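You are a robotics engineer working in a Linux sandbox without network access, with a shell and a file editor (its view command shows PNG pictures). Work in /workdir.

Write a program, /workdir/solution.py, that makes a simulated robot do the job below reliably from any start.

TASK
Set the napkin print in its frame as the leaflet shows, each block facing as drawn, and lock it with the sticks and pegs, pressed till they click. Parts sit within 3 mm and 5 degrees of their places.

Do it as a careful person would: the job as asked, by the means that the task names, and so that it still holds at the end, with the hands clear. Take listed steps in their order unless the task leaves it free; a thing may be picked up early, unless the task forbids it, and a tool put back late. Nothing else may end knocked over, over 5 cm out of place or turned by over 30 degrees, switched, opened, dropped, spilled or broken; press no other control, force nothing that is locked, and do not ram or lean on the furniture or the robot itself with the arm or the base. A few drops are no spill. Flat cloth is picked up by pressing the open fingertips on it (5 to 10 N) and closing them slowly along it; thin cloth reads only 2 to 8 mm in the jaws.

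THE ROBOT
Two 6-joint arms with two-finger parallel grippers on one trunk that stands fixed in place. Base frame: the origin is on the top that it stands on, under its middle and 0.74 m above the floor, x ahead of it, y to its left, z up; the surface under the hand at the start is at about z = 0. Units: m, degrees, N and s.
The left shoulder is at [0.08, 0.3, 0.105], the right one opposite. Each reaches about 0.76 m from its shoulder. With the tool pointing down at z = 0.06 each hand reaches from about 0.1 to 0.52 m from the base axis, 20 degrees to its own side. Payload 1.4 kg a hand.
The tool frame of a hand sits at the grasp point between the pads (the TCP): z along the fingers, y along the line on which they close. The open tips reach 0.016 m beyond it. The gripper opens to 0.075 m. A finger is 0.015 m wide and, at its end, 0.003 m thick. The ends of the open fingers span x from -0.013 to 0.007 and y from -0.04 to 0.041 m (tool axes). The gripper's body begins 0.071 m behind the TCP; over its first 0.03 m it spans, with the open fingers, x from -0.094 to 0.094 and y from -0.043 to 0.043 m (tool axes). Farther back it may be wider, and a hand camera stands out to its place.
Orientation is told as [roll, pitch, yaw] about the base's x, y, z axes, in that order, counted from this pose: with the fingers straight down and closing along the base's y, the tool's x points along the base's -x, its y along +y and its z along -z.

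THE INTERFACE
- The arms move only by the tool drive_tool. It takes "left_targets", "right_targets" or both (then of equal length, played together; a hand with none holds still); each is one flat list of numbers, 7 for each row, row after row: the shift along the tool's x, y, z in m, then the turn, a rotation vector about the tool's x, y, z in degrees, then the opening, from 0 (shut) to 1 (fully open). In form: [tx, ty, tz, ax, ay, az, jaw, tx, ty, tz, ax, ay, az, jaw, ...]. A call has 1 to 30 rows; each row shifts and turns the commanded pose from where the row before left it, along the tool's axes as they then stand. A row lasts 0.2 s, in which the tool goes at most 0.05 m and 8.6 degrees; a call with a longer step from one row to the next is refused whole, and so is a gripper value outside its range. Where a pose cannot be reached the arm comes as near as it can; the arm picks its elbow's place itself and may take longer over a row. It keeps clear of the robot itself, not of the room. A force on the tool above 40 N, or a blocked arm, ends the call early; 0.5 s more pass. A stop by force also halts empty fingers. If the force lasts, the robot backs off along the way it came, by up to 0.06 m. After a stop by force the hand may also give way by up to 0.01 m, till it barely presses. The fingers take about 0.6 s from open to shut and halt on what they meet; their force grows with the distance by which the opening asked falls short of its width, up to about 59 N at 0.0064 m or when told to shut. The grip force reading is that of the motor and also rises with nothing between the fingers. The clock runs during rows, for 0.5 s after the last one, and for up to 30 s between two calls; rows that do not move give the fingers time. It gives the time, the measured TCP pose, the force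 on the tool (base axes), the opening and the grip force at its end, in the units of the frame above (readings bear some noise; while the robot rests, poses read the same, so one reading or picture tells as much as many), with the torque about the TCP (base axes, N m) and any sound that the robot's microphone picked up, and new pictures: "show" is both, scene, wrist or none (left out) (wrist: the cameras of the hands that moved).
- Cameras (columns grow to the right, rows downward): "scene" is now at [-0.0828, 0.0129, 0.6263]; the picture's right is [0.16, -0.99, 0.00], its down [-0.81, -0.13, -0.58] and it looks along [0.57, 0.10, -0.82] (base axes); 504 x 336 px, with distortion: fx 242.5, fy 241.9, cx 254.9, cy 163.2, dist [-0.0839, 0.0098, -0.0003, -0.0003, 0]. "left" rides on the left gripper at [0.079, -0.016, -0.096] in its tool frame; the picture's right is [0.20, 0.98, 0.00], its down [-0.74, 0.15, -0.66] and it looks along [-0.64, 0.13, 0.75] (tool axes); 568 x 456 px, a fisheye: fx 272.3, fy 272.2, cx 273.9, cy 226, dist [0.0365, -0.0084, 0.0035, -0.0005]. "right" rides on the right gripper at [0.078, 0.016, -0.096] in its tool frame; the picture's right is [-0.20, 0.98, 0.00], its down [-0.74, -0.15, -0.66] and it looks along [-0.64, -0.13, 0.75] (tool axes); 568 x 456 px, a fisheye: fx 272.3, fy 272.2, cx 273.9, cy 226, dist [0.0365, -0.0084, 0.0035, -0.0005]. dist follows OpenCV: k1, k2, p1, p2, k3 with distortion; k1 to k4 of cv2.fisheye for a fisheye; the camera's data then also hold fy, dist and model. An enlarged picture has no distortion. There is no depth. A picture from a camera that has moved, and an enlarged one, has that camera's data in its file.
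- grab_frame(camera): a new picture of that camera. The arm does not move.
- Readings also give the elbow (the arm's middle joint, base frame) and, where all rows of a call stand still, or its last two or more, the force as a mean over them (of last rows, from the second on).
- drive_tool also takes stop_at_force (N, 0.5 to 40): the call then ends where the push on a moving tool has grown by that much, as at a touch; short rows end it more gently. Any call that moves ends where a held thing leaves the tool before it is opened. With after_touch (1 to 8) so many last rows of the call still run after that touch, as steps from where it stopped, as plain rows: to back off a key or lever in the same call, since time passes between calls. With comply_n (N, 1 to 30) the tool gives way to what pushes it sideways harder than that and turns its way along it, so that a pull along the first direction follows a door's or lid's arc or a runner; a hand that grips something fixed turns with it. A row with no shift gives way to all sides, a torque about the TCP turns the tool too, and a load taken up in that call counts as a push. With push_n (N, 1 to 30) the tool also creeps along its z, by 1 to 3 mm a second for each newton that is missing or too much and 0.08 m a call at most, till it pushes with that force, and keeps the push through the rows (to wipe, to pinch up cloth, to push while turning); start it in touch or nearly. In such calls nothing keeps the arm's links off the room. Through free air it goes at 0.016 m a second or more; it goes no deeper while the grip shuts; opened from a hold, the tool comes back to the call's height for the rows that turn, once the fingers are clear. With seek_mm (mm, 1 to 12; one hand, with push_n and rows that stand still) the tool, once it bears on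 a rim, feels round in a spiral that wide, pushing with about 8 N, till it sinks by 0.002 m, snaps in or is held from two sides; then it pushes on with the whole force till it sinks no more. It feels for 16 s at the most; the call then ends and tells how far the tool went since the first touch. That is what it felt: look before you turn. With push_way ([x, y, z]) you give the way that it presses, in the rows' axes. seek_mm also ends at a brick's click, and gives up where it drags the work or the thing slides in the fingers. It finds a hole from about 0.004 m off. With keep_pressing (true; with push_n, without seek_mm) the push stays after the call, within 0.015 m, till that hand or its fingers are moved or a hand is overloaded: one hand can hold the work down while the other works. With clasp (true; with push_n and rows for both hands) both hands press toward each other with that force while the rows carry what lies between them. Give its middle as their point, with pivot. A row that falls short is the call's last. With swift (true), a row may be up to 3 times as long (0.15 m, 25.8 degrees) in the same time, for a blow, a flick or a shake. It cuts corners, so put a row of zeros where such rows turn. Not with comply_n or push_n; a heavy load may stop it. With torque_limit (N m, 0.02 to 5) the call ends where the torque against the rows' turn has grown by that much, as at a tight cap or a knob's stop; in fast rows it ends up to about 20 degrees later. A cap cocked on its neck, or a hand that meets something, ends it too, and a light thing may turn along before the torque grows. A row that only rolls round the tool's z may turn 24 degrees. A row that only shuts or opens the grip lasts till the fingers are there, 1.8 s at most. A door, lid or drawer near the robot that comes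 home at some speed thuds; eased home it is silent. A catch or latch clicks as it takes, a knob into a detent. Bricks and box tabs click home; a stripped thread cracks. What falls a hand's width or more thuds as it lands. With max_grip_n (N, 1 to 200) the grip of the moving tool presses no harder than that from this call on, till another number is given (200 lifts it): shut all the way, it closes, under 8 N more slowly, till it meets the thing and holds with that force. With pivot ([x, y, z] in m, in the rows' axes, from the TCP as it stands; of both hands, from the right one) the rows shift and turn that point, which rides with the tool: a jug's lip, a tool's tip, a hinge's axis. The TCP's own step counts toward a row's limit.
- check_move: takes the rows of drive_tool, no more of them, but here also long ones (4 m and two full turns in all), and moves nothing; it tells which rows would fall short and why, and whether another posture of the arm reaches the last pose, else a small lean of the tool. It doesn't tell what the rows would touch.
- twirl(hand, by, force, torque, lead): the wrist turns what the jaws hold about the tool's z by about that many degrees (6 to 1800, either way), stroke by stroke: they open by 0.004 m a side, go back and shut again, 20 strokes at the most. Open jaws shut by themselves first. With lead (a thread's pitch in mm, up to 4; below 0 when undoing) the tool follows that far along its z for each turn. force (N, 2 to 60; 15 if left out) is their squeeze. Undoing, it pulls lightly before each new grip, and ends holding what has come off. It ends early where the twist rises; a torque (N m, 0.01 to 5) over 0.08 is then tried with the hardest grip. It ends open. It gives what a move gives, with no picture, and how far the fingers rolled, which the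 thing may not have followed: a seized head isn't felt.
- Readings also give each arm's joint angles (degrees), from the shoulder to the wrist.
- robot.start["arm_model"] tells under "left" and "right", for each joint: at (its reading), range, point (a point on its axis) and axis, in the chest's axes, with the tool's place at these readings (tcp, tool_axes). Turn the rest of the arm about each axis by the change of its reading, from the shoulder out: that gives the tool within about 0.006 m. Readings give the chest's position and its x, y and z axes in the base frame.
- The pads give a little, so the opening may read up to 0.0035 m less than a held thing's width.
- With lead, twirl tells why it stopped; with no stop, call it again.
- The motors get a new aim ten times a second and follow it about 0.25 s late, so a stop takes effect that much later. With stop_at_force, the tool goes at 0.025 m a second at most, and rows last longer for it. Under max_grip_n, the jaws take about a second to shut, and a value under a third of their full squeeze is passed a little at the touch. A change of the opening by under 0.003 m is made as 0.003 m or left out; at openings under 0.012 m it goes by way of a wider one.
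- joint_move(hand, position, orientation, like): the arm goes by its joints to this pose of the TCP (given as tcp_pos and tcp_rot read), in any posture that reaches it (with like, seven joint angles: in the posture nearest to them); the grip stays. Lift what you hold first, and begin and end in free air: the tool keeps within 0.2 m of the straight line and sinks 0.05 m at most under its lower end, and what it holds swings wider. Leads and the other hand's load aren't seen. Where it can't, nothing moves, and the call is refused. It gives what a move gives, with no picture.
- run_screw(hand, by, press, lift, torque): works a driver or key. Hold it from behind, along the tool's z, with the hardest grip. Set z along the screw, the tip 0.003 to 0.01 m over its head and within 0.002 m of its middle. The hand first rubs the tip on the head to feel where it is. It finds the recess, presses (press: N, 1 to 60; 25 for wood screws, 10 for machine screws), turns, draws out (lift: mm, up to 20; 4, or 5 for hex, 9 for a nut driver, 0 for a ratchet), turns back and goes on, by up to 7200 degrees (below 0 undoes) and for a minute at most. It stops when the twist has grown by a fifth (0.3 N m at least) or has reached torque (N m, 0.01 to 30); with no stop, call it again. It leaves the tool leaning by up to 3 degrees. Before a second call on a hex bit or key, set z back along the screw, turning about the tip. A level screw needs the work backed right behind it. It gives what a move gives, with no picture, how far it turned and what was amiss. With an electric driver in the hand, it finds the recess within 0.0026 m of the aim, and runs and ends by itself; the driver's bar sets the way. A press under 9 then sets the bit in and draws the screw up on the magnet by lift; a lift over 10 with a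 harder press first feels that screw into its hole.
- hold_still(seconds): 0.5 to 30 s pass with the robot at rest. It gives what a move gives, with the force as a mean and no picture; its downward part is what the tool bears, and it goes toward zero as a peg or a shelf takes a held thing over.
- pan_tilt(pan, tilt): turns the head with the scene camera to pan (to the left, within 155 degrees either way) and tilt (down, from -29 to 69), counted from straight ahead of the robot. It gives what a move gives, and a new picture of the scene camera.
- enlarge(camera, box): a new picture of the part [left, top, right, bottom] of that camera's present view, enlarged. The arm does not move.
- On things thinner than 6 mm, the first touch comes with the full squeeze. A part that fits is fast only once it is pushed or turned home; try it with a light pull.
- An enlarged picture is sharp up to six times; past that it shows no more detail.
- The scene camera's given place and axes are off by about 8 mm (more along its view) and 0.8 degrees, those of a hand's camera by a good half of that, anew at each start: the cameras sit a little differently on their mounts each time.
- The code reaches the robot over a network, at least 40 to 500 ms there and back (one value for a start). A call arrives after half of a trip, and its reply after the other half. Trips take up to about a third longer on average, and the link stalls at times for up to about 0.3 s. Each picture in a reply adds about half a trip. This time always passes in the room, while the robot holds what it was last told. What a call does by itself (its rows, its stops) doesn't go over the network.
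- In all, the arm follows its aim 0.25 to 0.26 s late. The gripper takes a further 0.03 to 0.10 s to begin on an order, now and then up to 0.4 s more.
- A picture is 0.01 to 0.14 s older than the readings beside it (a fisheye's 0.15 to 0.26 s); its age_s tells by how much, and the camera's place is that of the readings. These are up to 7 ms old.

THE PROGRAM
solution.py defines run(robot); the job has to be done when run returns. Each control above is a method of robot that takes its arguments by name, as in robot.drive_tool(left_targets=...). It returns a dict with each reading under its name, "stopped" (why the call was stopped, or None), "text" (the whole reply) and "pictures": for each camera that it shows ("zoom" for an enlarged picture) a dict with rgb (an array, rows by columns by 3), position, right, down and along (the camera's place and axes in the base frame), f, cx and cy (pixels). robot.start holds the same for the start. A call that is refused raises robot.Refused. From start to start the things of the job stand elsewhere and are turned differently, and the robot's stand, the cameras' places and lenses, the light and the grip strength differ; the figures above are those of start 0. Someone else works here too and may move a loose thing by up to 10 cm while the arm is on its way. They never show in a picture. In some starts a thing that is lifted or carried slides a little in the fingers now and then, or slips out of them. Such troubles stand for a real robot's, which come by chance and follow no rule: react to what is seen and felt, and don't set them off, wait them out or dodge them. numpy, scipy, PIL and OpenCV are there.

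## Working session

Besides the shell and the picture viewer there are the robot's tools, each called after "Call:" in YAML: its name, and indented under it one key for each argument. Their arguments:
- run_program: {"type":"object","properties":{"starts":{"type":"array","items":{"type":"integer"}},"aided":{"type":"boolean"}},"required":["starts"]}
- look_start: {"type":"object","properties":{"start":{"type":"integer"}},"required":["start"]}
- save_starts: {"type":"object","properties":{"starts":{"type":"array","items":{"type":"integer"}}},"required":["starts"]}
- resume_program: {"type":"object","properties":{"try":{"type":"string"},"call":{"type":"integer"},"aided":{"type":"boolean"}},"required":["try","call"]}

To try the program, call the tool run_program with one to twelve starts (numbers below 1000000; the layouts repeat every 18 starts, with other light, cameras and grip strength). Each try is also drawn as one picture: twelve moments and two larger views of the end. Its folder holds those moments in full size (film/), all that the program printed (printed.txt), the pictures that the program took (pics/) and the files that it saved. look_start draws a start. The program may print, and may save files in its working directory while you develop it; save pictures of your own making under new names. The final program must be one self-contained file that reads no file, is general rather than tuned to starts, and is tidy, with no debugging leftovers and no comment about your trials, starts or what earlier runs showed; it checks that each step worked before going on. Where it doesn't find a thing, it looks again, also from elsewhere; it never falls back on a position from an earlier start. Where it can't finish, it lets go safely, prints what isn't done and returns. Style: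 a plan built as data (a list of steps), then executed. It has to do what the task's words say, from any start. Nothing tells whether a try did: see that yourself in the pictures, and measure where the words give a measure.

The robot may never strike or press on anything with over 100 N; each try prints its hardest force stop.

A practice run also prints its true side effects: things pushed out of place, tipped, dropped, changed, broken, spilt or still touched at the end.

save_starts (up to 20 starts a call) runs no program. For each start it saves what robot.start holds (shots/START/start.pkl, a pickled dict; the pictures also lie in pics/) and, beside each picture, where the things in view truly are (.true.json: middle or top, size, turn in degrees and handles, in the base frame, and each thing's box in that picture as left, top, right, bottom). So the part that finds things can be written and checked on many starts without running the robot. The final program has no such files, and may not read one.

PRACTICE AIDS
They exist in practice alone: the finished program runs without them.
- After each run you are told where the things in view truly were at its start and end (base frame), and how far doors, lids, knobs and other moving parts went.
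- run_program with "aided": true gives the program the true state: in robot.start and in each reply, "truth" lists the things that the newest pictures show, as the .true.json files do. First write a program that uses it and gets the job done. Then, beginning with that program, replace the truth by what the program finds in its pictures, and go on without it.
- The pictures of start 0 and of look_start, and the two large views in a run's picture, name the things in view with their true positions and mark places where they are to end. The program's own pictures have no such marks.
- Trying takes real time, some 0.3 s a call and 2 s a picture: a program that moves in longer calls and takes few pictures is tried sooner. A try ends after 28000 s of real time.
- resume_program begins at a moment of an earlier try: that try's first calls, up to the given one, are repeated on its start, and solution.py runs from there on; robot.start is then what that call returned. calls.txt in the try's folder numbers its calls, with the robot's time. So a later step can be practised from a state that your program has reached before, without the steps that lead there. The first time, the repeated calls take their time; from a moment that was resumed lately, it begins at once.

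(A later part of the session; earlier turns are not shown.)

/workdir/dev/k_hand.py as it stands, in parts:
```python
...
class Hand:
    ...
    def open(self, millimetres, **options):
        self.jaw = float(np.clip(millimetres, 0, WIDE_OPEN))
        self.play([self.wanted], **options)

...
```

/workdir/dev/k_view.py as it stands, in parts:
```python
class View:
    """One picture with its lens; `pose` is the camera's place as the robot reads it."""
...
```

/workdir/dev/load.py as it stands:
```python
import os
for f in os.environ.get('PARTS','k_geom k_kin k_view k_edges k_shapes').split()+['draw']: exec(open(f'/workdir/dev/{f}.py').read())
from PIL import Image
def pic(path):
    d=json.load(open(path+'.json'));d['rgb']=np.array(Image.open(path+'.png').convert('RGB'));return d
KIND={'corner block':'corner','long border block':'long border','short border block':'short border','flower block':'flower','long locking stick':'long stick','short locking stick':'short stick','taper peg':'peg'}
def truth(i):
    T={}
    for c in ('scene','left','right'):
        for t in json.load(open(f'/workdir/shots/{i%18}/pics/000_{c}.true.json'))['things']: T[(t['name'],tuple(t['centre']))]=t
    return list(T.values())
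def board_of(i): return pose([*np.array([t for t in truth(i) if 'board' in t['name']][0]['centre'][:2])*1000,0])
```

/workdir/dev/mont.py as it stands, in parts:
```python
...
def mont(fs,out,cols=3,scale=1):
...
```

Call:
run_program:
  starts: [127,128,129,130,132,133,134,136,138,141,143]

```text
start 127: the program ran to its end; ended at 19 s after 13 calls; force stops 0; side effects: none; picture: runs/012_start127/film.png
truly, at the start (base frame, m): corner block middle [0.17, 0.019, 0.012], turned 111.0 degrees; corner block middle [0.315, 0.311, 0.021], turned 134.0 degrees; corner block middle [0.439, 0.219, 0.021], turned -52.0 degrees; corner block middle [0.276, 0.246, 0.021], turned -78.0 degrees; long border block middle [0.423, 0.296, 0.021], turned 149.0 degrees; long border block middle [0.333, 0.455, 0.021], turned 42.0 degrees; short border block middle [0.304, -0.063, 0.021], turned -23.0 degrees; short border block middle [0.365, -0.101, 0.021], turned -119.0 degrees; flower block middle [0.215, -0.268, 0.021], turned 6.0 degrees; long locking stick middle [0.437, 0.012, 0.018], turned 124.0 degrees; short locking stick middle [0.474, -0.267, 0.016], turned -143.0 degrees; taper peg middle [0.369, -0.297, 0.016], turned -90.0 degrees; taper peg middle [0.275, -0.17, 0.017], turned -19.0 degrees; printing parts board middle [0.325, 0.1, 0.011], turned -90.0 degrees; printing frame middle [0.29, 0.1, 0.019], turned -90.0 degrees; printing leaflet middle [0.641, 0.05, 0.133], turned -85.0 degrees
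truly, at the end (base frame, m): corner block middle [0.17, 0.019, 0.012], turned 111.0 degrees; corner block middle [0.315, 0.311, 0.021], turned 134.0 degrees; corner block middle [0.439, 0.219, 0.021], turned -52.0 degrees; corner block middle [0.276, 0.246, 0.021], turned -78.0 degrees; long border block middle [0.423, 0.296, 0.021], turned 149.0 degrees; long border block middle [0.333, 0.455, 0.021], turned 42.0 degrees; short border block middle [0.304, -0.063, 0.021], turned -23.0 degrees; short border block middle [0.365, -0.101, 0.021], turned -119.0 degrees; flower block middle [0.215, -0.268, 0.021], turned 6.0 degrees; long locking stick middle [0.437, 0.012, 0.018], turned 124.0 degrees; short locking stick middle [0.474, -0.267, 0.016], turned -143.0 degrees; taper peg middle [0.369, -0.297, 0.016], turned -90.0 degrees; taper peg middle [0.275, -0.17, 0.017], turned -19.0 degrees

start 128: the program ran to its end; ended at 14 s after 13 calls; force stops 0; side effects: none; picture: runs/012_start128/film.png
truly, at the start (base frame, m): corner block middle [0.172, 0.145, 0.015], turned 115.0 degrees; corner block middle [0.166, 0.256, 0.012], turned 29.0 degrees; corner block middle [0.243, 0.398, 0.021], turned 7.0 degrees; corner block middle [0.33, 0.207, 0.021], turned -63.0 degrees; long border block middle [0.399, 0.233, 0.021], turned 116.0 degrees; long border block middle [0.308, 0.285, 0.021], turned -54.0 degrees; short border block middle [0.276, -0.131, 0.021], turned -155.0 degrees; short border block middle [0.33, -0.115, 0.021], turned -90.0 degrees; flower block middle [0.428, -0.162, 0.021], turned 73.0 degrees; long locking stick middle [0.494, 0.049, 0.005], turned -94.0 degrees; short locking stick middle [0.303, -0.244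, 0.018], turned 158.0 degrees; taper peg middle [0.223, -0.191, 0.017], turned -142.0 degrees; taper peg middle [0.346, -0.168, 0.017], turned -160.0 degrees; printing parts board middle [0.325, 0.05, 0.011], turned -90.0 degrees; printing frame middle [0.29, 0.05, 0.019], turned -90.0 degrees; printing leaflet middle [0.629, -0.025, 0.133], turned -84.0 degrees
truly, at the end (base frame, m): corner block middle [0.172, 0.145, 0.015], turned 115.0 degrees; corner block middle [0.166, 0.256, 0.012], turned 29.0 degrees; corner block middle [0.243, 0.398, 0.021], turned 7.0 degrees; corner block middle [0.33, 0.207, 0.021], turned -63.0 degrees; long border block middle [0.399, 0.233, 0.021], turned 116.0 degrees; long border block middle [0.308, 0.285, 0.021], turned -54.0 degrees; short border block middle [0.276, -0.131, 0.021], turned -155.0 degrees; short border block middle [0.33, -0.115, 0.021], turned -90.0 degrees; flower block middle [0.428, -0.162, 0.021], turned 73.0 degrees; long locking stick middle [0.494, 0.049, 0.005], turned -94.0 degrees; short locking stick middle [0.303, -0.244, 0.018], turned 158.0 degrees; taper peg middle [0.223, -0.191, 0.017], turned -142.0 degrees; taper peg middle [0.346, -0.168, 0.017], turned -160.0 degrees

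start 129: the program ran to its end; ended at 15 s after 13 calls; force stops 0; side effects: none; picture: runs/012_start129/film.png
truly, at the start (base frame, m): corner block middle [0.183, 0.165, 0.018], turned -41.0 degrees; corner block middle [0.485, 0.3, 0.012], turned 52.0 degrees; corner block middle [0.262, 0.36, 0.021], turned 87.0 degrees; corner block middle [0.284, 0.237, 0.021], turned -109.0 degrees; long border block middle [0.363, 0.26, 0.021], turned 117.0 degrees; long border block middle [0.233, 0.456, 0.021], turned 5.0 degrees; short border block middle [0.245, -0.065, 0.021], turned 0.0 degrees; short border block middle [0.354, -0.044, 0.021], turned -166.0 degrees; flower block middle [0.261, -0.22, 0.021], turned 61.0 degrees; long locking stick middle [0.419, 0.033, 0.018], turned -92.0 degrees; short locking stick middle [0.319, -0.317, 0.005], turned -10.0 degrees; taper peg middle [0.465, -0.213, 0.013], turned -33.0 degrees; taper peg middle [0.422, -0.345, 0.008], turned -58.0 degrees; printing parts board middle [0.325, 0.1, 0.011], turned -90.0 degrees; printing frame middle [0.29, 0.1, 0.019], turned -90.0 degrees; printing leaflet middle [0.627, 0.044, 0.133], turned -80.0 degrees
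truly, at the end (base frame, m): corner block middle [0.183, 0.165, 0.018], turned -41.0 degrees; corner block middle [0.485, 0.3, 0.012], turned 52.0 degrees; corner block middle [0.262, 0.36, 0.021], turned 87.0 degrees; corner block middle [0.284, 0.237, 0.021], turned -109.0 degrees; long border block middle [0.363, 0.26, 0.021], turned 117.0 degrees; long border block middle [0.233, 0.456, 0.021], turned 5.0 degrees; short border block middle [0.245, -0.065, 0.021], turned 0.0 degrees; short border block middle [0.354, -0.044, 0.021], turned -166.0 degrees; flower block middle [0.261, -0.22, 0.021], turned 61.0 degrees; long locking stick middle [0.419, 0.033, 0.018], turned -92.0 degrees; short locking stick middle [0.319, -0.317, 0.005], turned -10.0 degrees; taper peg middle [0.465, -0.213, 0.013], turned -33.0 degrees; taper peg middle [0.422, -0.345, 0.008], turned -58.0 degrees

start 130: the program ran to its end; ended at 15 s after 13 calls; force stops 0; side effects: none; picture: runs/012_start130/film.png
truly, at the start (base frame, m): corner block middle [0.175, 0.088, 0.015], turned -101.0 degrees; corner block middle [0.246, 0.463, 0.021], turned 128.0 degrees; corner block middle [0.175, 0.332, 0.016], turned 126.0 degrees; corner block middle [0.415, 0.24, 0.021], turned -101.0 degrees; long border block middle [0.359, 0.273, 0.021], turned -75.0 degrees; long border block middle [0.342, 0.434, 0.021], turned 58.0 degrees; short border block middle [0.268, -0.038, 0.021], turned 92.0 degrees; short border block middle [0.362, -0.074, 0.021], turned 175.0 degrees; flower block middle [0.235, -0.113, 0.021], turned 4.0 degrees; long locking stick middle [0.44, 0.037, 0.018], turned 79.0 degrees; short locking stick middle [0.308, -0.312,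 0.016], turned -59.0 degrees; taper peg middle [0.32, -0.167, 0.017], turned -70.0 degrees; taper peg middle [0.319, -0.219, 0.017], turned -161.0 degrees; printing parts board middle [0.325, 0.1, 0.011], turned -90.0 degrees; printing frame middle [0.29, 0.1, 0.019], turned -90.0 degrees; printing leaflet middle [0.608, 0.065, 0.133], turned -86.0 degrees
truly, at the end (base frame, m): corner block middle [0.175, 0.088, 0.015], turned -101.0 degrees; corner block middle [0.246, 0.463, 0.021], turned 128.0 degrees; corner block middle [0.175, 0.332, 0.016], turned 126.0 degrees; corner block middle [0.415, 0.24, 0.021], turned -101.0 degrees; long border block middle [0.359, 0.273, 0.021], turned -75.0 degrees; long border block middle [0.342, 0.434, 0.021], turned 58.0 degrees; short border block middle [0.268, -0.038, 0.021], turned 92.0 degrees; short border block middle [0.362, -0.074, 0.021], turned 175.0 degrees; flower block middle [0.235, -0.113, 0.021], turned 4.0 degrees; long locking stick middle [0.44, 0.037, 0.018], turned 79.0 degrees; short locking stick middle [0.308, -0.312, 0.016], turned -59.0 degrees; taper peg middle [0.32, -0.167, 0.017], turned -70.0 degrees; taper peg middle [0.319, -0.219, 0.017], turned -161.0 degrees

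start 132: the program ran to its end; ended at 13 s after 13 calls; force stops 0; side effects: none; picture: runs/012_start132/film.png
truly, at the start (base frame, m): corner block middle [0.094, 0.015, 0.012], turned -77.0 degrees; corner block middle [0.294, 0.328, 0.021], turned 142.0 degrees; corner block middle [0.304, 0.44, 0.021], turned 154.0 degrees; corner block middle [0.242, 0.289, 0.021], turned -69.0 degrees; long border block middle [0.354, 0.265, 0.021], turned -90.0 degrees; long border block middle [0.222, 0.483, 0.021], turned 159.0 degrees; short border block middle [0.219, -0.085, 0.021], turned 92.0 degrees; short border block middle [0.331, -0.1, 0.021], turned -176.0 degrees; flower block middle [0.205, -0.223, 0.021], turned -35.0 degrees; long locking stick middle [0.405, 0.007, 0.018], turned -76.0 degrees; short locking stick middle [0.428, -0.246, 0.016], turned -178.0 degrees; taper peg middle [0.404, -0.137, 0.017], turned -35.0 degrees; taper peg middle [0.386, -0.2, 0.017], turned 76.0 degrees; printing parts board middle [0.275, 0.1, 0.011], turned -90.0 degrees; printing leaflet middle [0.593, 0.109, 0.133], turned -102.0 degrees; printing frame middle [0.24, 0.1, 0.019], turned -90.0 degrees
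truly, at the end (base frame, m): corner block middle [0.094, 0.015, 0.012], turned -77.0 degrees; corner block middle [0.294, 0.328, 0.021], turned 142.0 degrees; corner block middle [0.304, 0.44, 0.021], turned 154.0 degrees; corner block middle [0.242, 0.289, 0.021], turned -69.0 degrees; long border block middle [0.354, 0.265, 0.021], turned -90.0 degrees; long border block middle [0.222, 0.483, 0.021], turned 159.0 degrees; short border block middle [0.219, -0.085, 0.021], turned 92.0 degrees; short border block middle [0.331, -0.1, 0.021], turned -176.0 degrees; flower block middle [0.205, -0.223, 0.021], turned -35.0 degrees; long locking stick middle [0.405, 0.007, 0.018], turned -76.0 degrees; short locking stick middle [0.428, -0.246, 0.016], turned -178.0 degrees; taper peg middle [0.404, -0.137, 0.017], turned -35.0 degrees; taper peg middle [0.386, -0.2, 0.017], turned 76.0 degrees; printing frame middle [0.24, 0.1, 0.019], turned -90.0 degrees

start 133: the program ran to its end; ended at 14 s after 13 calls; force stops 0; side effects: none; picture: runs/012_start133/film.png
truly, at the start (base frame, m): corner block middle [0.161, 0.168, 0.012], turned -111.0 degrees; corner block middle [0.484, 0.22, 0.012], turned -120.0 degrees; corner block middle [0.417, 0.318, 0.021], turned -69.0 degrees; corner block middle [0.27, -0.041, 0.021], turned -2.0 degrees; long border block middle [0.316, 0.287, 0.021], turned -35.0 degrees; long border block middle [0.286, 0.477, 0.021], turned -61.0 degrees; short border block middle [0.381, -0.096, 0.021], turned 44.0 degrees; short border block middle [0.401, -0.031, 0.021], turned -136.0 degrees; flower block middle [0.256, -0.21, 0.021], turned 84.0 degrees; long locking stick middle [0.41, 0.1, 0.018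], turned -90.0 degrees; short locking stick middle [0.399, -0.34, 0.014], turned -82.0 degrees; taper peg middle [0.466, -0.215, 0.013], turned -30.0 degrees; taper peg middle [0.355, -0.247, 0.017], turned -47.0 degrees; printing parts board middle [0.325, 0.1, 0.011], turned -90.0 degrees; printing frame middle [0.29, 0.1, 0.019], turned -90.0 degrees; printing leaflet middle [0.64, 0.029, 0.133], turned -86.0 degrees
truly, at the end (base frame, m): corner block middle [0.161, 0.168, 0.012], turned -111.0 degrees; corner block middle [0.484, 0.22, 0.012], turned -120.0 degrees; corner block middle [0.417, 0.318, 0.021], turned -69.0 degrees; corner block middle [0.27, -0.041, 0.021], turned -2.0 degrees; long border block middle [0.316, 0.287, 0.021], turned -35.0 degrees; long border block middle [0.286, 0.477, 0.021], turned -61.0 degrees; short border block middle [0.381, -0.096, 0.021], turned 44.0 degrees; short border block middle [0.401, -0.031, 0.021], turned -136.0 degrees; flower block middle [0.256, -0.21, 0.021], turned 84.0 degrees; long locking stick middle [0.41, 0.1, 0.018], turned -90.0 degrees; short locking stick middle [0.399, -0.34, 0.014], turned -82.0 degrees; taper peg middle [0.466, -0.215, 0.013], turned -30.0 degrees; taper peg middle [0.355, -0.247, 0.017], turned -47.0 degrees

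start 134: the program ran to its end; ended at 14 s after 13 calls; force stops 0; side effects: none; picture: runs/012_start134/film.png
truly, at the start (base frame, m): corner block middle [0.133, 0.166, 0.018], turned 120.0 degrees; corner block middle [0.289, 0.266, 0.021], turned -109.0 degrees; corner block middle [0.118, 0.3, 0.012], turned -123.0 degrees; corner block middle [0.229, 0.215, 0.021], turned 118.0 degrees; long border block middle [0.385, 0.216, 0.021], turned 174.0 degrees; long border block middle [0.286, 0.411, 0.021], turned 79.0 degrees; short border block middle [0.235, -0.095, 0.021], turned 33.0 degrees; short border block middle [0.374, -0.159, 0.021], turned 49.0 degrees; flower block middle [0.227, -0.194, 0.021], turned -44.0 degrees; long locking stick middle [0.397, 0.077, 0.018], turned -79.0 degrees; short locking stick middle [0.177, -0.315, 0.018], turned -25.0 degrees; taper peg middle [0.379, -0.232, 0.022], turned -13.0 degrees; taper peg middle [0.436, -0.281, 0.008], turned 63.0 degrees; printing parts board middle [0.275, 0.05, 0.011], turned -90.0 degrees; printing frame middle [0.24, 0.05, 0.019], turned -90.0 degrees; printing leaflet middle [0.587, 0.042, 0.133], turned -84.0 degrees
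truly, at the end (base frame, m): corner block middle [0.133, 0.166, 0.018], turned 120.0 degrees; corner block middle [0.289, 0.266, 0.021], turned -109.0 degrees; corner block middle [0.118, 0.3, 0.012], turned -123.0 degrees; corner block middle [0.229, 0.215, 0.021], turned 118.0 degrees; long border block middle [0.385, 0.216, 0.021], turned 174.0 degrees; long border block middle [0.286, 0.411, 0.021], turned 79.0 degrees; short border block middle [0.235, -0.095, 0.021], turned 33.0 degrees; short border block middle [0.374, -0.159, 0.021], turned 49.0 degrees; flower block middle [0.227, -0.194, 0.021], turned -44.0 degrees; long locking stick middle [0.397, 0.077, 0.018], turned -79.0 degrees; short locking stick middle [0.177, -0.315, 0.018], turned -25.0 degrees; taper peg middle [0.379, -0.232, 0.022], turned -13.0 degrees; taper peg middle [0.436, -0.281, 0.008], turned 63.0 degrees

start 136: the program ran to its end; ended at 19 s after 13 calls; force stops 0; side effects: none; picture: runs/012_start136/film.png
truly, at the start (base frame, m): corner block middle [0.163, 0.2, 0.012], turned -107.0 degrees; corner block middle [0.154, 0.315, 0.012], turned 121.0 degrees; corner block middle [0.489, 0.304, 0.012], turned -78.0 degrees; corner block middle [0.3, 0.26, 0.021], turned 180.0 degrees; long border block middle [0.4, 0.271, 0.021], turned 65.0 degrees; long border block middle [0.294, 0.321, 0.021], turned -10.0 degrees; short border block middle [0.245, -0.065, 0.021], turned 0.0 degrees; short border block middle [0.333, -0.087, 0.021], turned 141.0 degrees; flower block middle [0.254, -0.218, 0.021], turned 95.0 degrees; long locking stick middle [0.413, 0.006, 0.018], turned -85.0 degrees; short locking stick middle [0.435, -0.314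, 0.015], turned -28.0 degrees; taper peg middle [0.467, -0.091, 0.014], turned -94.0 degrees; taper peg middle [0.451, -0.259, 0.017], turned -145.0 degrees; printing parts board middle [0.325, 0.1, 0.011], turned -90.0 degrees; printing frame middle [0.29, 0.1, 0.019], turned -90.0 degrees; printing leaflet middle [0.626, 0.064, 0.133], turned -101.0 degrees
truly, at the end (base frame, m): corner block middle [0.163, 0.2, 0.012], turned -107.0 degrees; corner block middle [0.154, 0.315, 0.012], turned 121.0 degrees; corner block middle [0.489, 0.304, 0.012], turned -78.0 degrees; corner block middle [0.3, 0.26, 0.021], turned 180.0 degrees; long border block middle [0.4, 0.271, 0.021], turned 65.0 degrees; long border block middle [0.294, 0.321, 0.021], turned -10.0 degrees; short border block middle [0.245, -0.065, 0.021], turned 0.0 degrees; short border block middle [0.333, -0.087, 0.021], turned 141.0 degrees; flower block middle [0.254, -0.218, 0.021], turned 95.0 degrees; long locking stick middle [0.413, 0.006, 0.018], turned -85.0 degrees; short locking stick middle [0.435, -0.314, 0.015], turned -28.0 degrees; taper peg middle [0.467, -0.091, 0.014], turned -94.0 degrees; taper peg middle [0.451, -0.259, 0.017], turned -145.0 degrees

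start 138: the program ran to its end; ended at 15 s after 13 calls; force stops 0; side effects: none; picture: runs/012_start138/film.png
truly, at the start (base frame, m): corner block middle [0.142, 0.068, 0.012], turned 6.0 degrees; corner block middle [0.231, 0.198, 0.021], turned 11.0 degrees; corner block middle [0.488, 0.076, 0.012], turned -113.0 degrees; corner block middle [0.255, 0.146, 0.021], turned 120.0 degrees; long border block middle [0.377, 0.12, 0.021], turned 114.0 degrees; long border block middle [0.224, 0.324, 0.021], turned 33.0 degrees; short border block middle [0.255, -0.193, 0.021], turned 116.0 degrees; short border block middle [0.344, -0.224, 0.021], turned 35.0 degrees; flower block middle [0.262, -0.298, 0.021], turned 78.0 degrees; long locking stick middle [0.446, -0.056, 0.018], turned 118.0 degrees; short locking stick middle [0.368, -0.51, 0.009], turned -156.0 degrees; taper peg middle [0.262, -0.428, 0.017], turned -7.0 degrees; taper peg middle [0.459, -0.21, 0.015], turned -17.0 degrees; printing parts board middle [0.325, -0.05, 0.011], turned -90.0 degrees; printing frame middle [0.29, -0.05, 0.019], turned -90.0 degrees; dress form middle [0.61, 0.42, 0.03], turned 80.0 degrees
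truly, at the end (base frame, m): corner block middle [0.142, 0.068, 0.012], turned 6.0 degrees; corner block middle [0.231, 0.198, 0.021], turned 11.0 degrees; corner block middle [0.488, 0.076, 0.012], turned -113.0 degrees; corner block middle [0.255, 0.146, 0.021], turned 120.0 degrees; long border block middle [0.377, 0.12, 0.021], turned 114.0 degrees; long border block middle [0.224, 0.324, 0.021], turned 33.0 degrees; short border block middle [0.255, -0.193, 0.021], turned 116.0 degrees; short border block middle [0.344, -0.224, 0.021], turned 35.0 degrees; flower block middle [0.262, -0.298, 0.021], turned 78.0 degrees; long locking stick middle [0.446, -0.056, 0.018], turned 118.0 degrees; short locking stick middle [0.368, -0.51, 0.009], turned -156.0 degrees; taper peg middle [0.262, -0.428, 0.017], turned -7.0 degrees; taper peg middle [0.459, -0.21, 0.015], turned -17.0 degrees

start 141: the program ran to its end; ended at 13 s after 13 calls; force stops 0; side effects: none; picture: runs/012_start141/film.png
truly, at the start (base frame, m): corner block middle [0.169, 0.091, 0.012], turned -161.0 degrees; corner block middle [0.253, 0.491, 0.021], turned -108.0 degrees; corner block middle [0.305, 0.369, 0.021], turned 87.0 degrees; corner block middle [0.274, 0.239, 0.021], turned -140.0 degrees; long border block middle [0.371, 0.267, 0.021], turned 105.0 degrees; long border block middle [0.229, 0.319, 0.021], turned 57.0 degrees; short border block middle [0.41, -0.049, 0.021], turned -53.0 degrees; short border block middle [0.353, -0.056, 0.021], turned 85.0 degrees; flower block middle [0.163, -0.128, 0.017], turned -107.0 degrees; long locking stick middle [0.419, 0.196, 0.018], turned 91.0 degrees; short locking stick middle [0.359, -0.325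, 0.005], turned 19.0 degrees; taper peg middle [0.284, -0.266, 0.017], turned -140.0 degrees; taper peg middle [0.36, -0.239, 0.024], turned 153.0 degrees; printing parts board middle [0.325, 0.1, 0.011], turned -90.0 degrees; printing frame middle [0.29, 0.1, 0.019], turned -90.0 degrees; printing leaflet middle [0.636, 0.096, 0.133], turned -77.0 degrees
truly, at the end (base frame, m): corner block middle [0.169, 0.091, 0.012], turned -161.0 degrees; corner block middle [0.253, 0.491, 0.021], turned -108.0 degrees; corner block middle [0.305, 0.369, 0.021], turned 87.0 degrees; corner block middle [0.274, 0.239, 0.021], turned -140.0 degrees; long border block middle [0.371, 0.267, 0.021], turned 105.0 degrees; long border block middle [0.229, 0.319, 0.021], turned 57.0 degrees; short border block middle [0.41, -0.049, 0.021], turned -53.0 degrees; short border block middle [0.353, -0.056, 0.021], turned 85.0 degrees; flower block middle [0.163, -0.128, 0.017], turned -107.0 degrees; long locking stick middle [0.419, 0.196, 0.018], turned 91.0 degrees; short locking stick middle [0.359, -0.325, 0.005], turned 19.0 degrees; taper peg middle [0.284, -0.266, 0.017], turned -140.0 degrees; taper peg middle [0.36, -0.239, 0.024], turned 153.0 degrees

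start 143: the program ran to its end; ended at 15 s after 13 calls; force stops 0; side effects: none; picture: runs/012_start143/film.png
truly, at the start (base frame, m): corner block middle [0.146, 0.017, 0.012], turned 37.0 degrees; corner block middle [0.253, 0.27, 0.021], turned 76.0 degrees; corner block middle [0.406, 0.123, 0.021], turned 89.0 degrees; corner block middle [0.413, 0.082, 0.021], turned -38.0 degrees; long border block middle [0.331, 0.087, 0.021], turned -94.0 degrees; long border block middle [0.127, 0.144, 0.012], turned -48.0 degrees; short border block middle [0.323, -0.283, 0.021], turned 66.0 degrees; short border block middle [0.404, -0.308, 0.021], turned 132.0 degrees; flower block middle [0.26, -0.45, 0.021], turned -81.0 degrees; long locking stick middle [0.43, -0.14, 0.018], turned -72.0 degrees; short locking stick middle [0.319, -0.413, 0.018], turned 77.0 degrees; taper peg middle [0.369, -0.486, 0.017], turned -8.0 degrees; taper peg middle [0.448, -0.366, 0.017], turned 28.0 degrees; printing leaflet middle [0.604, -0.179, 0.133], turned -88.0 degrees; printing parts board middle [0.325, -0.1, 0.011], turned -90.0 degrees; printing frame middle [0.29, -0.1, 0.019], turned -90.0 degrees
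truly, at the end (base frame, m): corner block middle [0.146, 0.017, 0.012], turned 37.0 degrees; corner block middle [0.253, 0.27, 0.021], turned 76.0 degrees; corner block middle [0.406, 0.123, 0.021], turned 89.0 degrees; corner block middle [0.413, 0.082, 0.021], turned -38.0 degrees; long border block middle [0.331, 0.087, 0.021], turned -94.0 degrees; long border block middle [0.127, 0.144, 0.012], turned -48.0 degrees; short border block middle [0.323, -0.283, 0.021], turned 66.0 degrees; short border block middle [0.404, -0.308, 0.021], turned 132.0 degrees; flower block middle [0.26, -0.45, 0.021], turned -81.0 degrees; long locking stick middle [0.43, -0.14, 0.018], turned -72.0 degrees; short locking stick middle [0.319, -0.413, 0.018], turned 77.0 degrees; taper peg middle [0.369, -0.486, 0.017], turned -8.0 degrees; taper peg middle [0.448, -0.366, 0.017], turned 28.0 degrees
```

```bash
cd /workdir; cat > dev/k_find.py <<'E'


def mosaic(tiles):
    """Joins enlarged pictures taken from one camera pose into a single view."""
    views = [View(tile) for tile in tiles]
    focal = np.mean([view.focal for view in views])
    corners = np.vstack([(np.array([(0, 0), view.size]) - view.centre) * focal / view.focal for view in views])
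    centre, size = -corners.min(0), np.ptp(corners, axis=0).astype(int)
    total, weights = np.zeros((*size[::-1], 3), np.float32), np.full(size[::-1], 1e-6, np.float32)
    for view in views:
        scale = focal / view.focal
        warp = np.column_stack([np.diag(scale), centre - scale * view.centre])
        weight = np.outer(*[np.minimum(np.arange(count), np.arange(count)[::-1]).clip(0, 12) for count in view.size[::-1]])
        weight = cv2.warpAffine(weight.astype(np.float32), warp, size)
        total += cv2.warpAffine(view.rgb, warp, size, flags=cv2.INTER_CUBIC, borderMode=cv2.BORDER_REPLICATE) * weight[..., None]
        weights += weight
    joined = View({**tiles[0], "rgb": (total / weights[..., None]).astype(np.uint8), "f": focal, "fy": focal,
                   "cx": centre[0] + 0.5, "cy": centre[1] + 0.5})
    joined.valid = cv2.erode((weights > 1).astype(np.uint8), np.ones((7, 7)))
    return joined
E
cat > /tmp/a.py <<'E'
import os;os.environ['PARTS']='k_geom k_kin k_view k_edges k_shapes k_hand k_world k_find'
exec(open('/workdir/dev/load.py').read())
ims=[]
for s in sys.argv[1:]:
    d=pickle.load(open(glob.glob(f'runs/012_start{s}/survey.pkl')[0],'rb'));v=mosaic(d['tiles']);print(v.size,v.focal,[round(t['f']) for t in d['tiles']],{k:x for k,x in d['tiles'][0].items() if k!='rgb'})
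    ims.append(v.rgb)
mont(ims,'pics/m.png',1,.9)
E
python /tmp/a.py 128 136
```

```text
[1917  659] [914.01 914.01] [863, 969, 970, 868, 857, 961, 963, 861] {'position': array([-0.09, -0.  ,  0.62]), 'right': array([-0., -1.,  0.]), 'down': array([-0.85,  0.  , -0.53]), 'along': array([ 0.53, -0.  , -0.85]), 'f': 863.4, 'cx': 913.0, 'cy': 279.6, 'age_s': 0.127}
[1916  658] [942.74 942.74] [892, 996, 996, 897, 887, 990, 992, 892] {'position': array([-0.09,  0.  ,  0.62]), 'right': array([ 0., -1.,  0.]), 'down': array([-0.85, -0.  , -0.53]), 'along': array([ 0.53,  0.  , -0.85]), 'f': 892.2, 'cx': 915.3, 'cy': 290.9, 'age_s': 0.106}
```

View /workdir/pics/m.png

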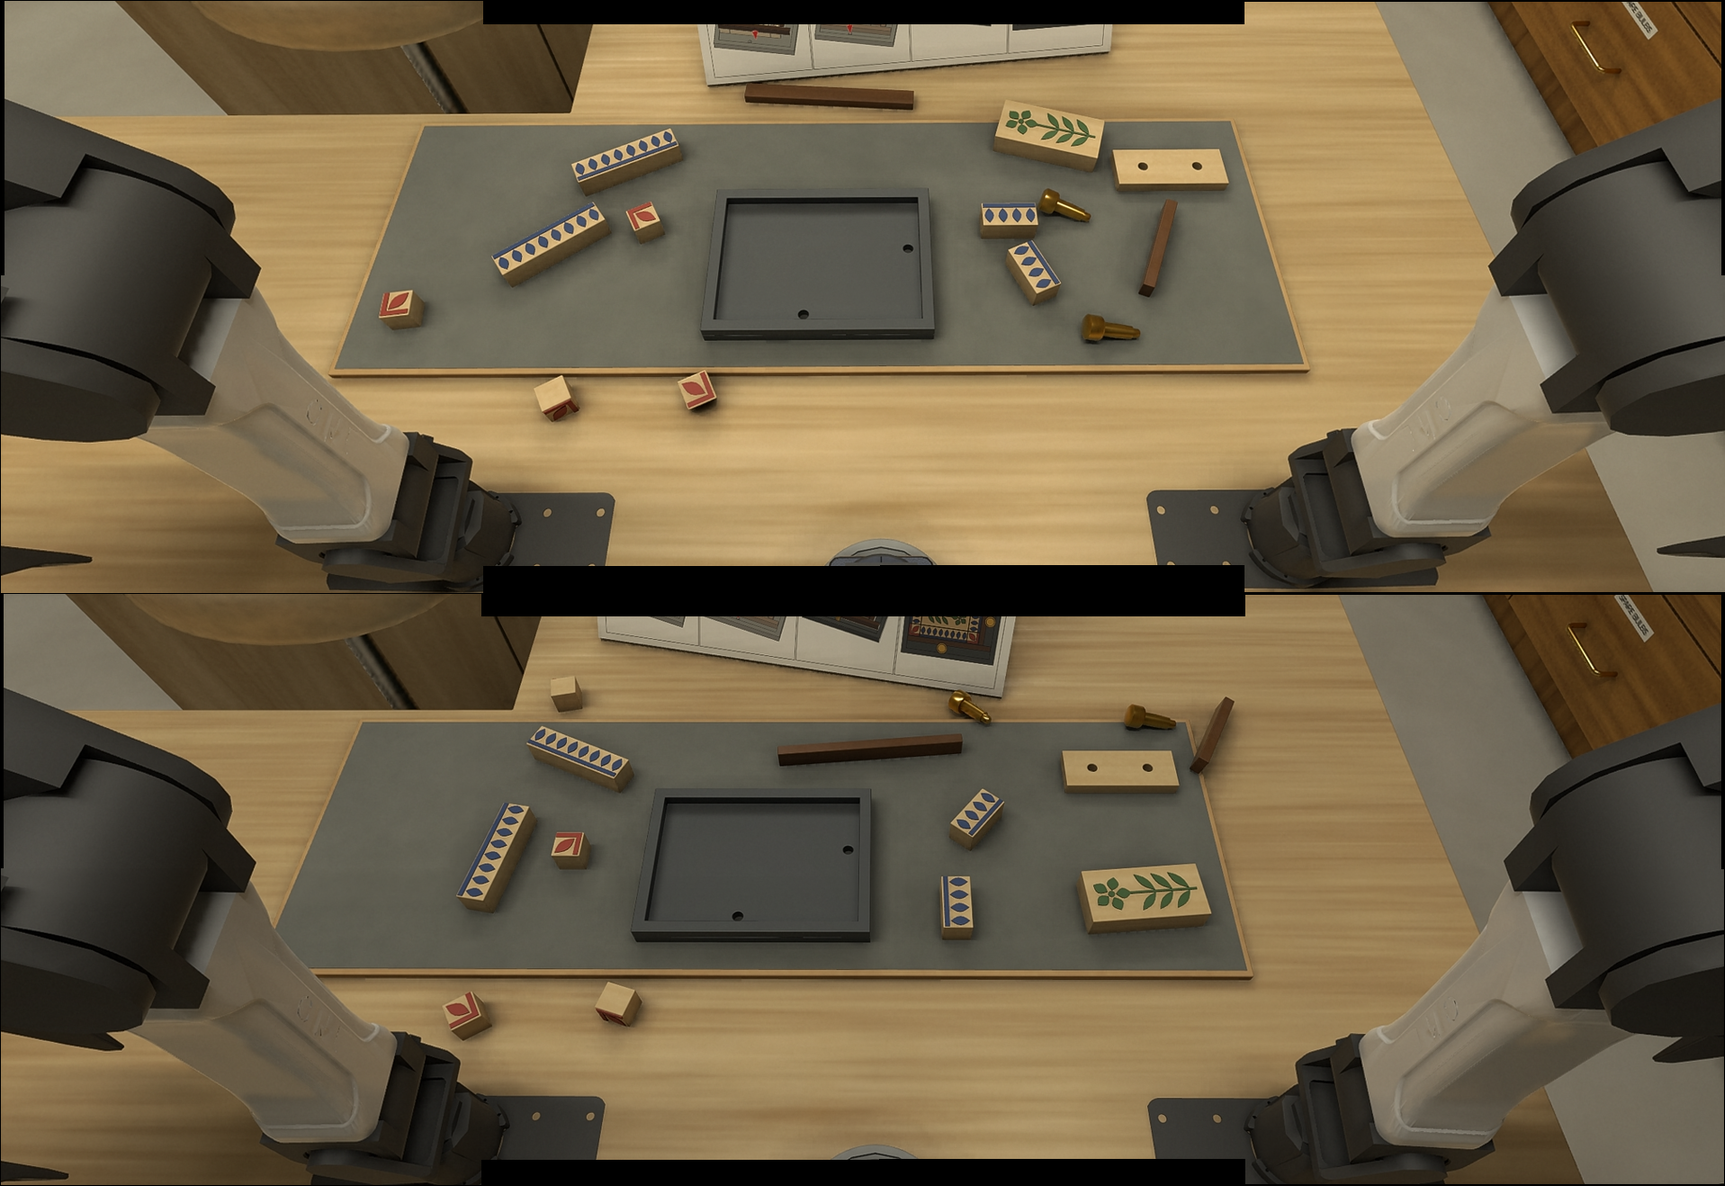

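```bash
cd /workdir; cat > /tmp/a.py <<'E'
import os;os.environ['PARTS']='k_geom k_kin k_view k_edges k_shapes k_hand k_world k_find'
exec(open('/workdir/dev/load.py').read())
ims=[]
for s in sys.argv[1:]:
    d=pickle.load(open(glob.glob(f'runs/012_start{s}/survey.pkl')[0],'rb'));v=mosaic(d['tiles'])
    ims.append(v.rgb[20:600,200:1750])
mont(ims,'pics/m.png',2,.6)
E
python /tmp/a.py 127 129 130 132 133 134 138 141 143
```

```text
(no output)
```

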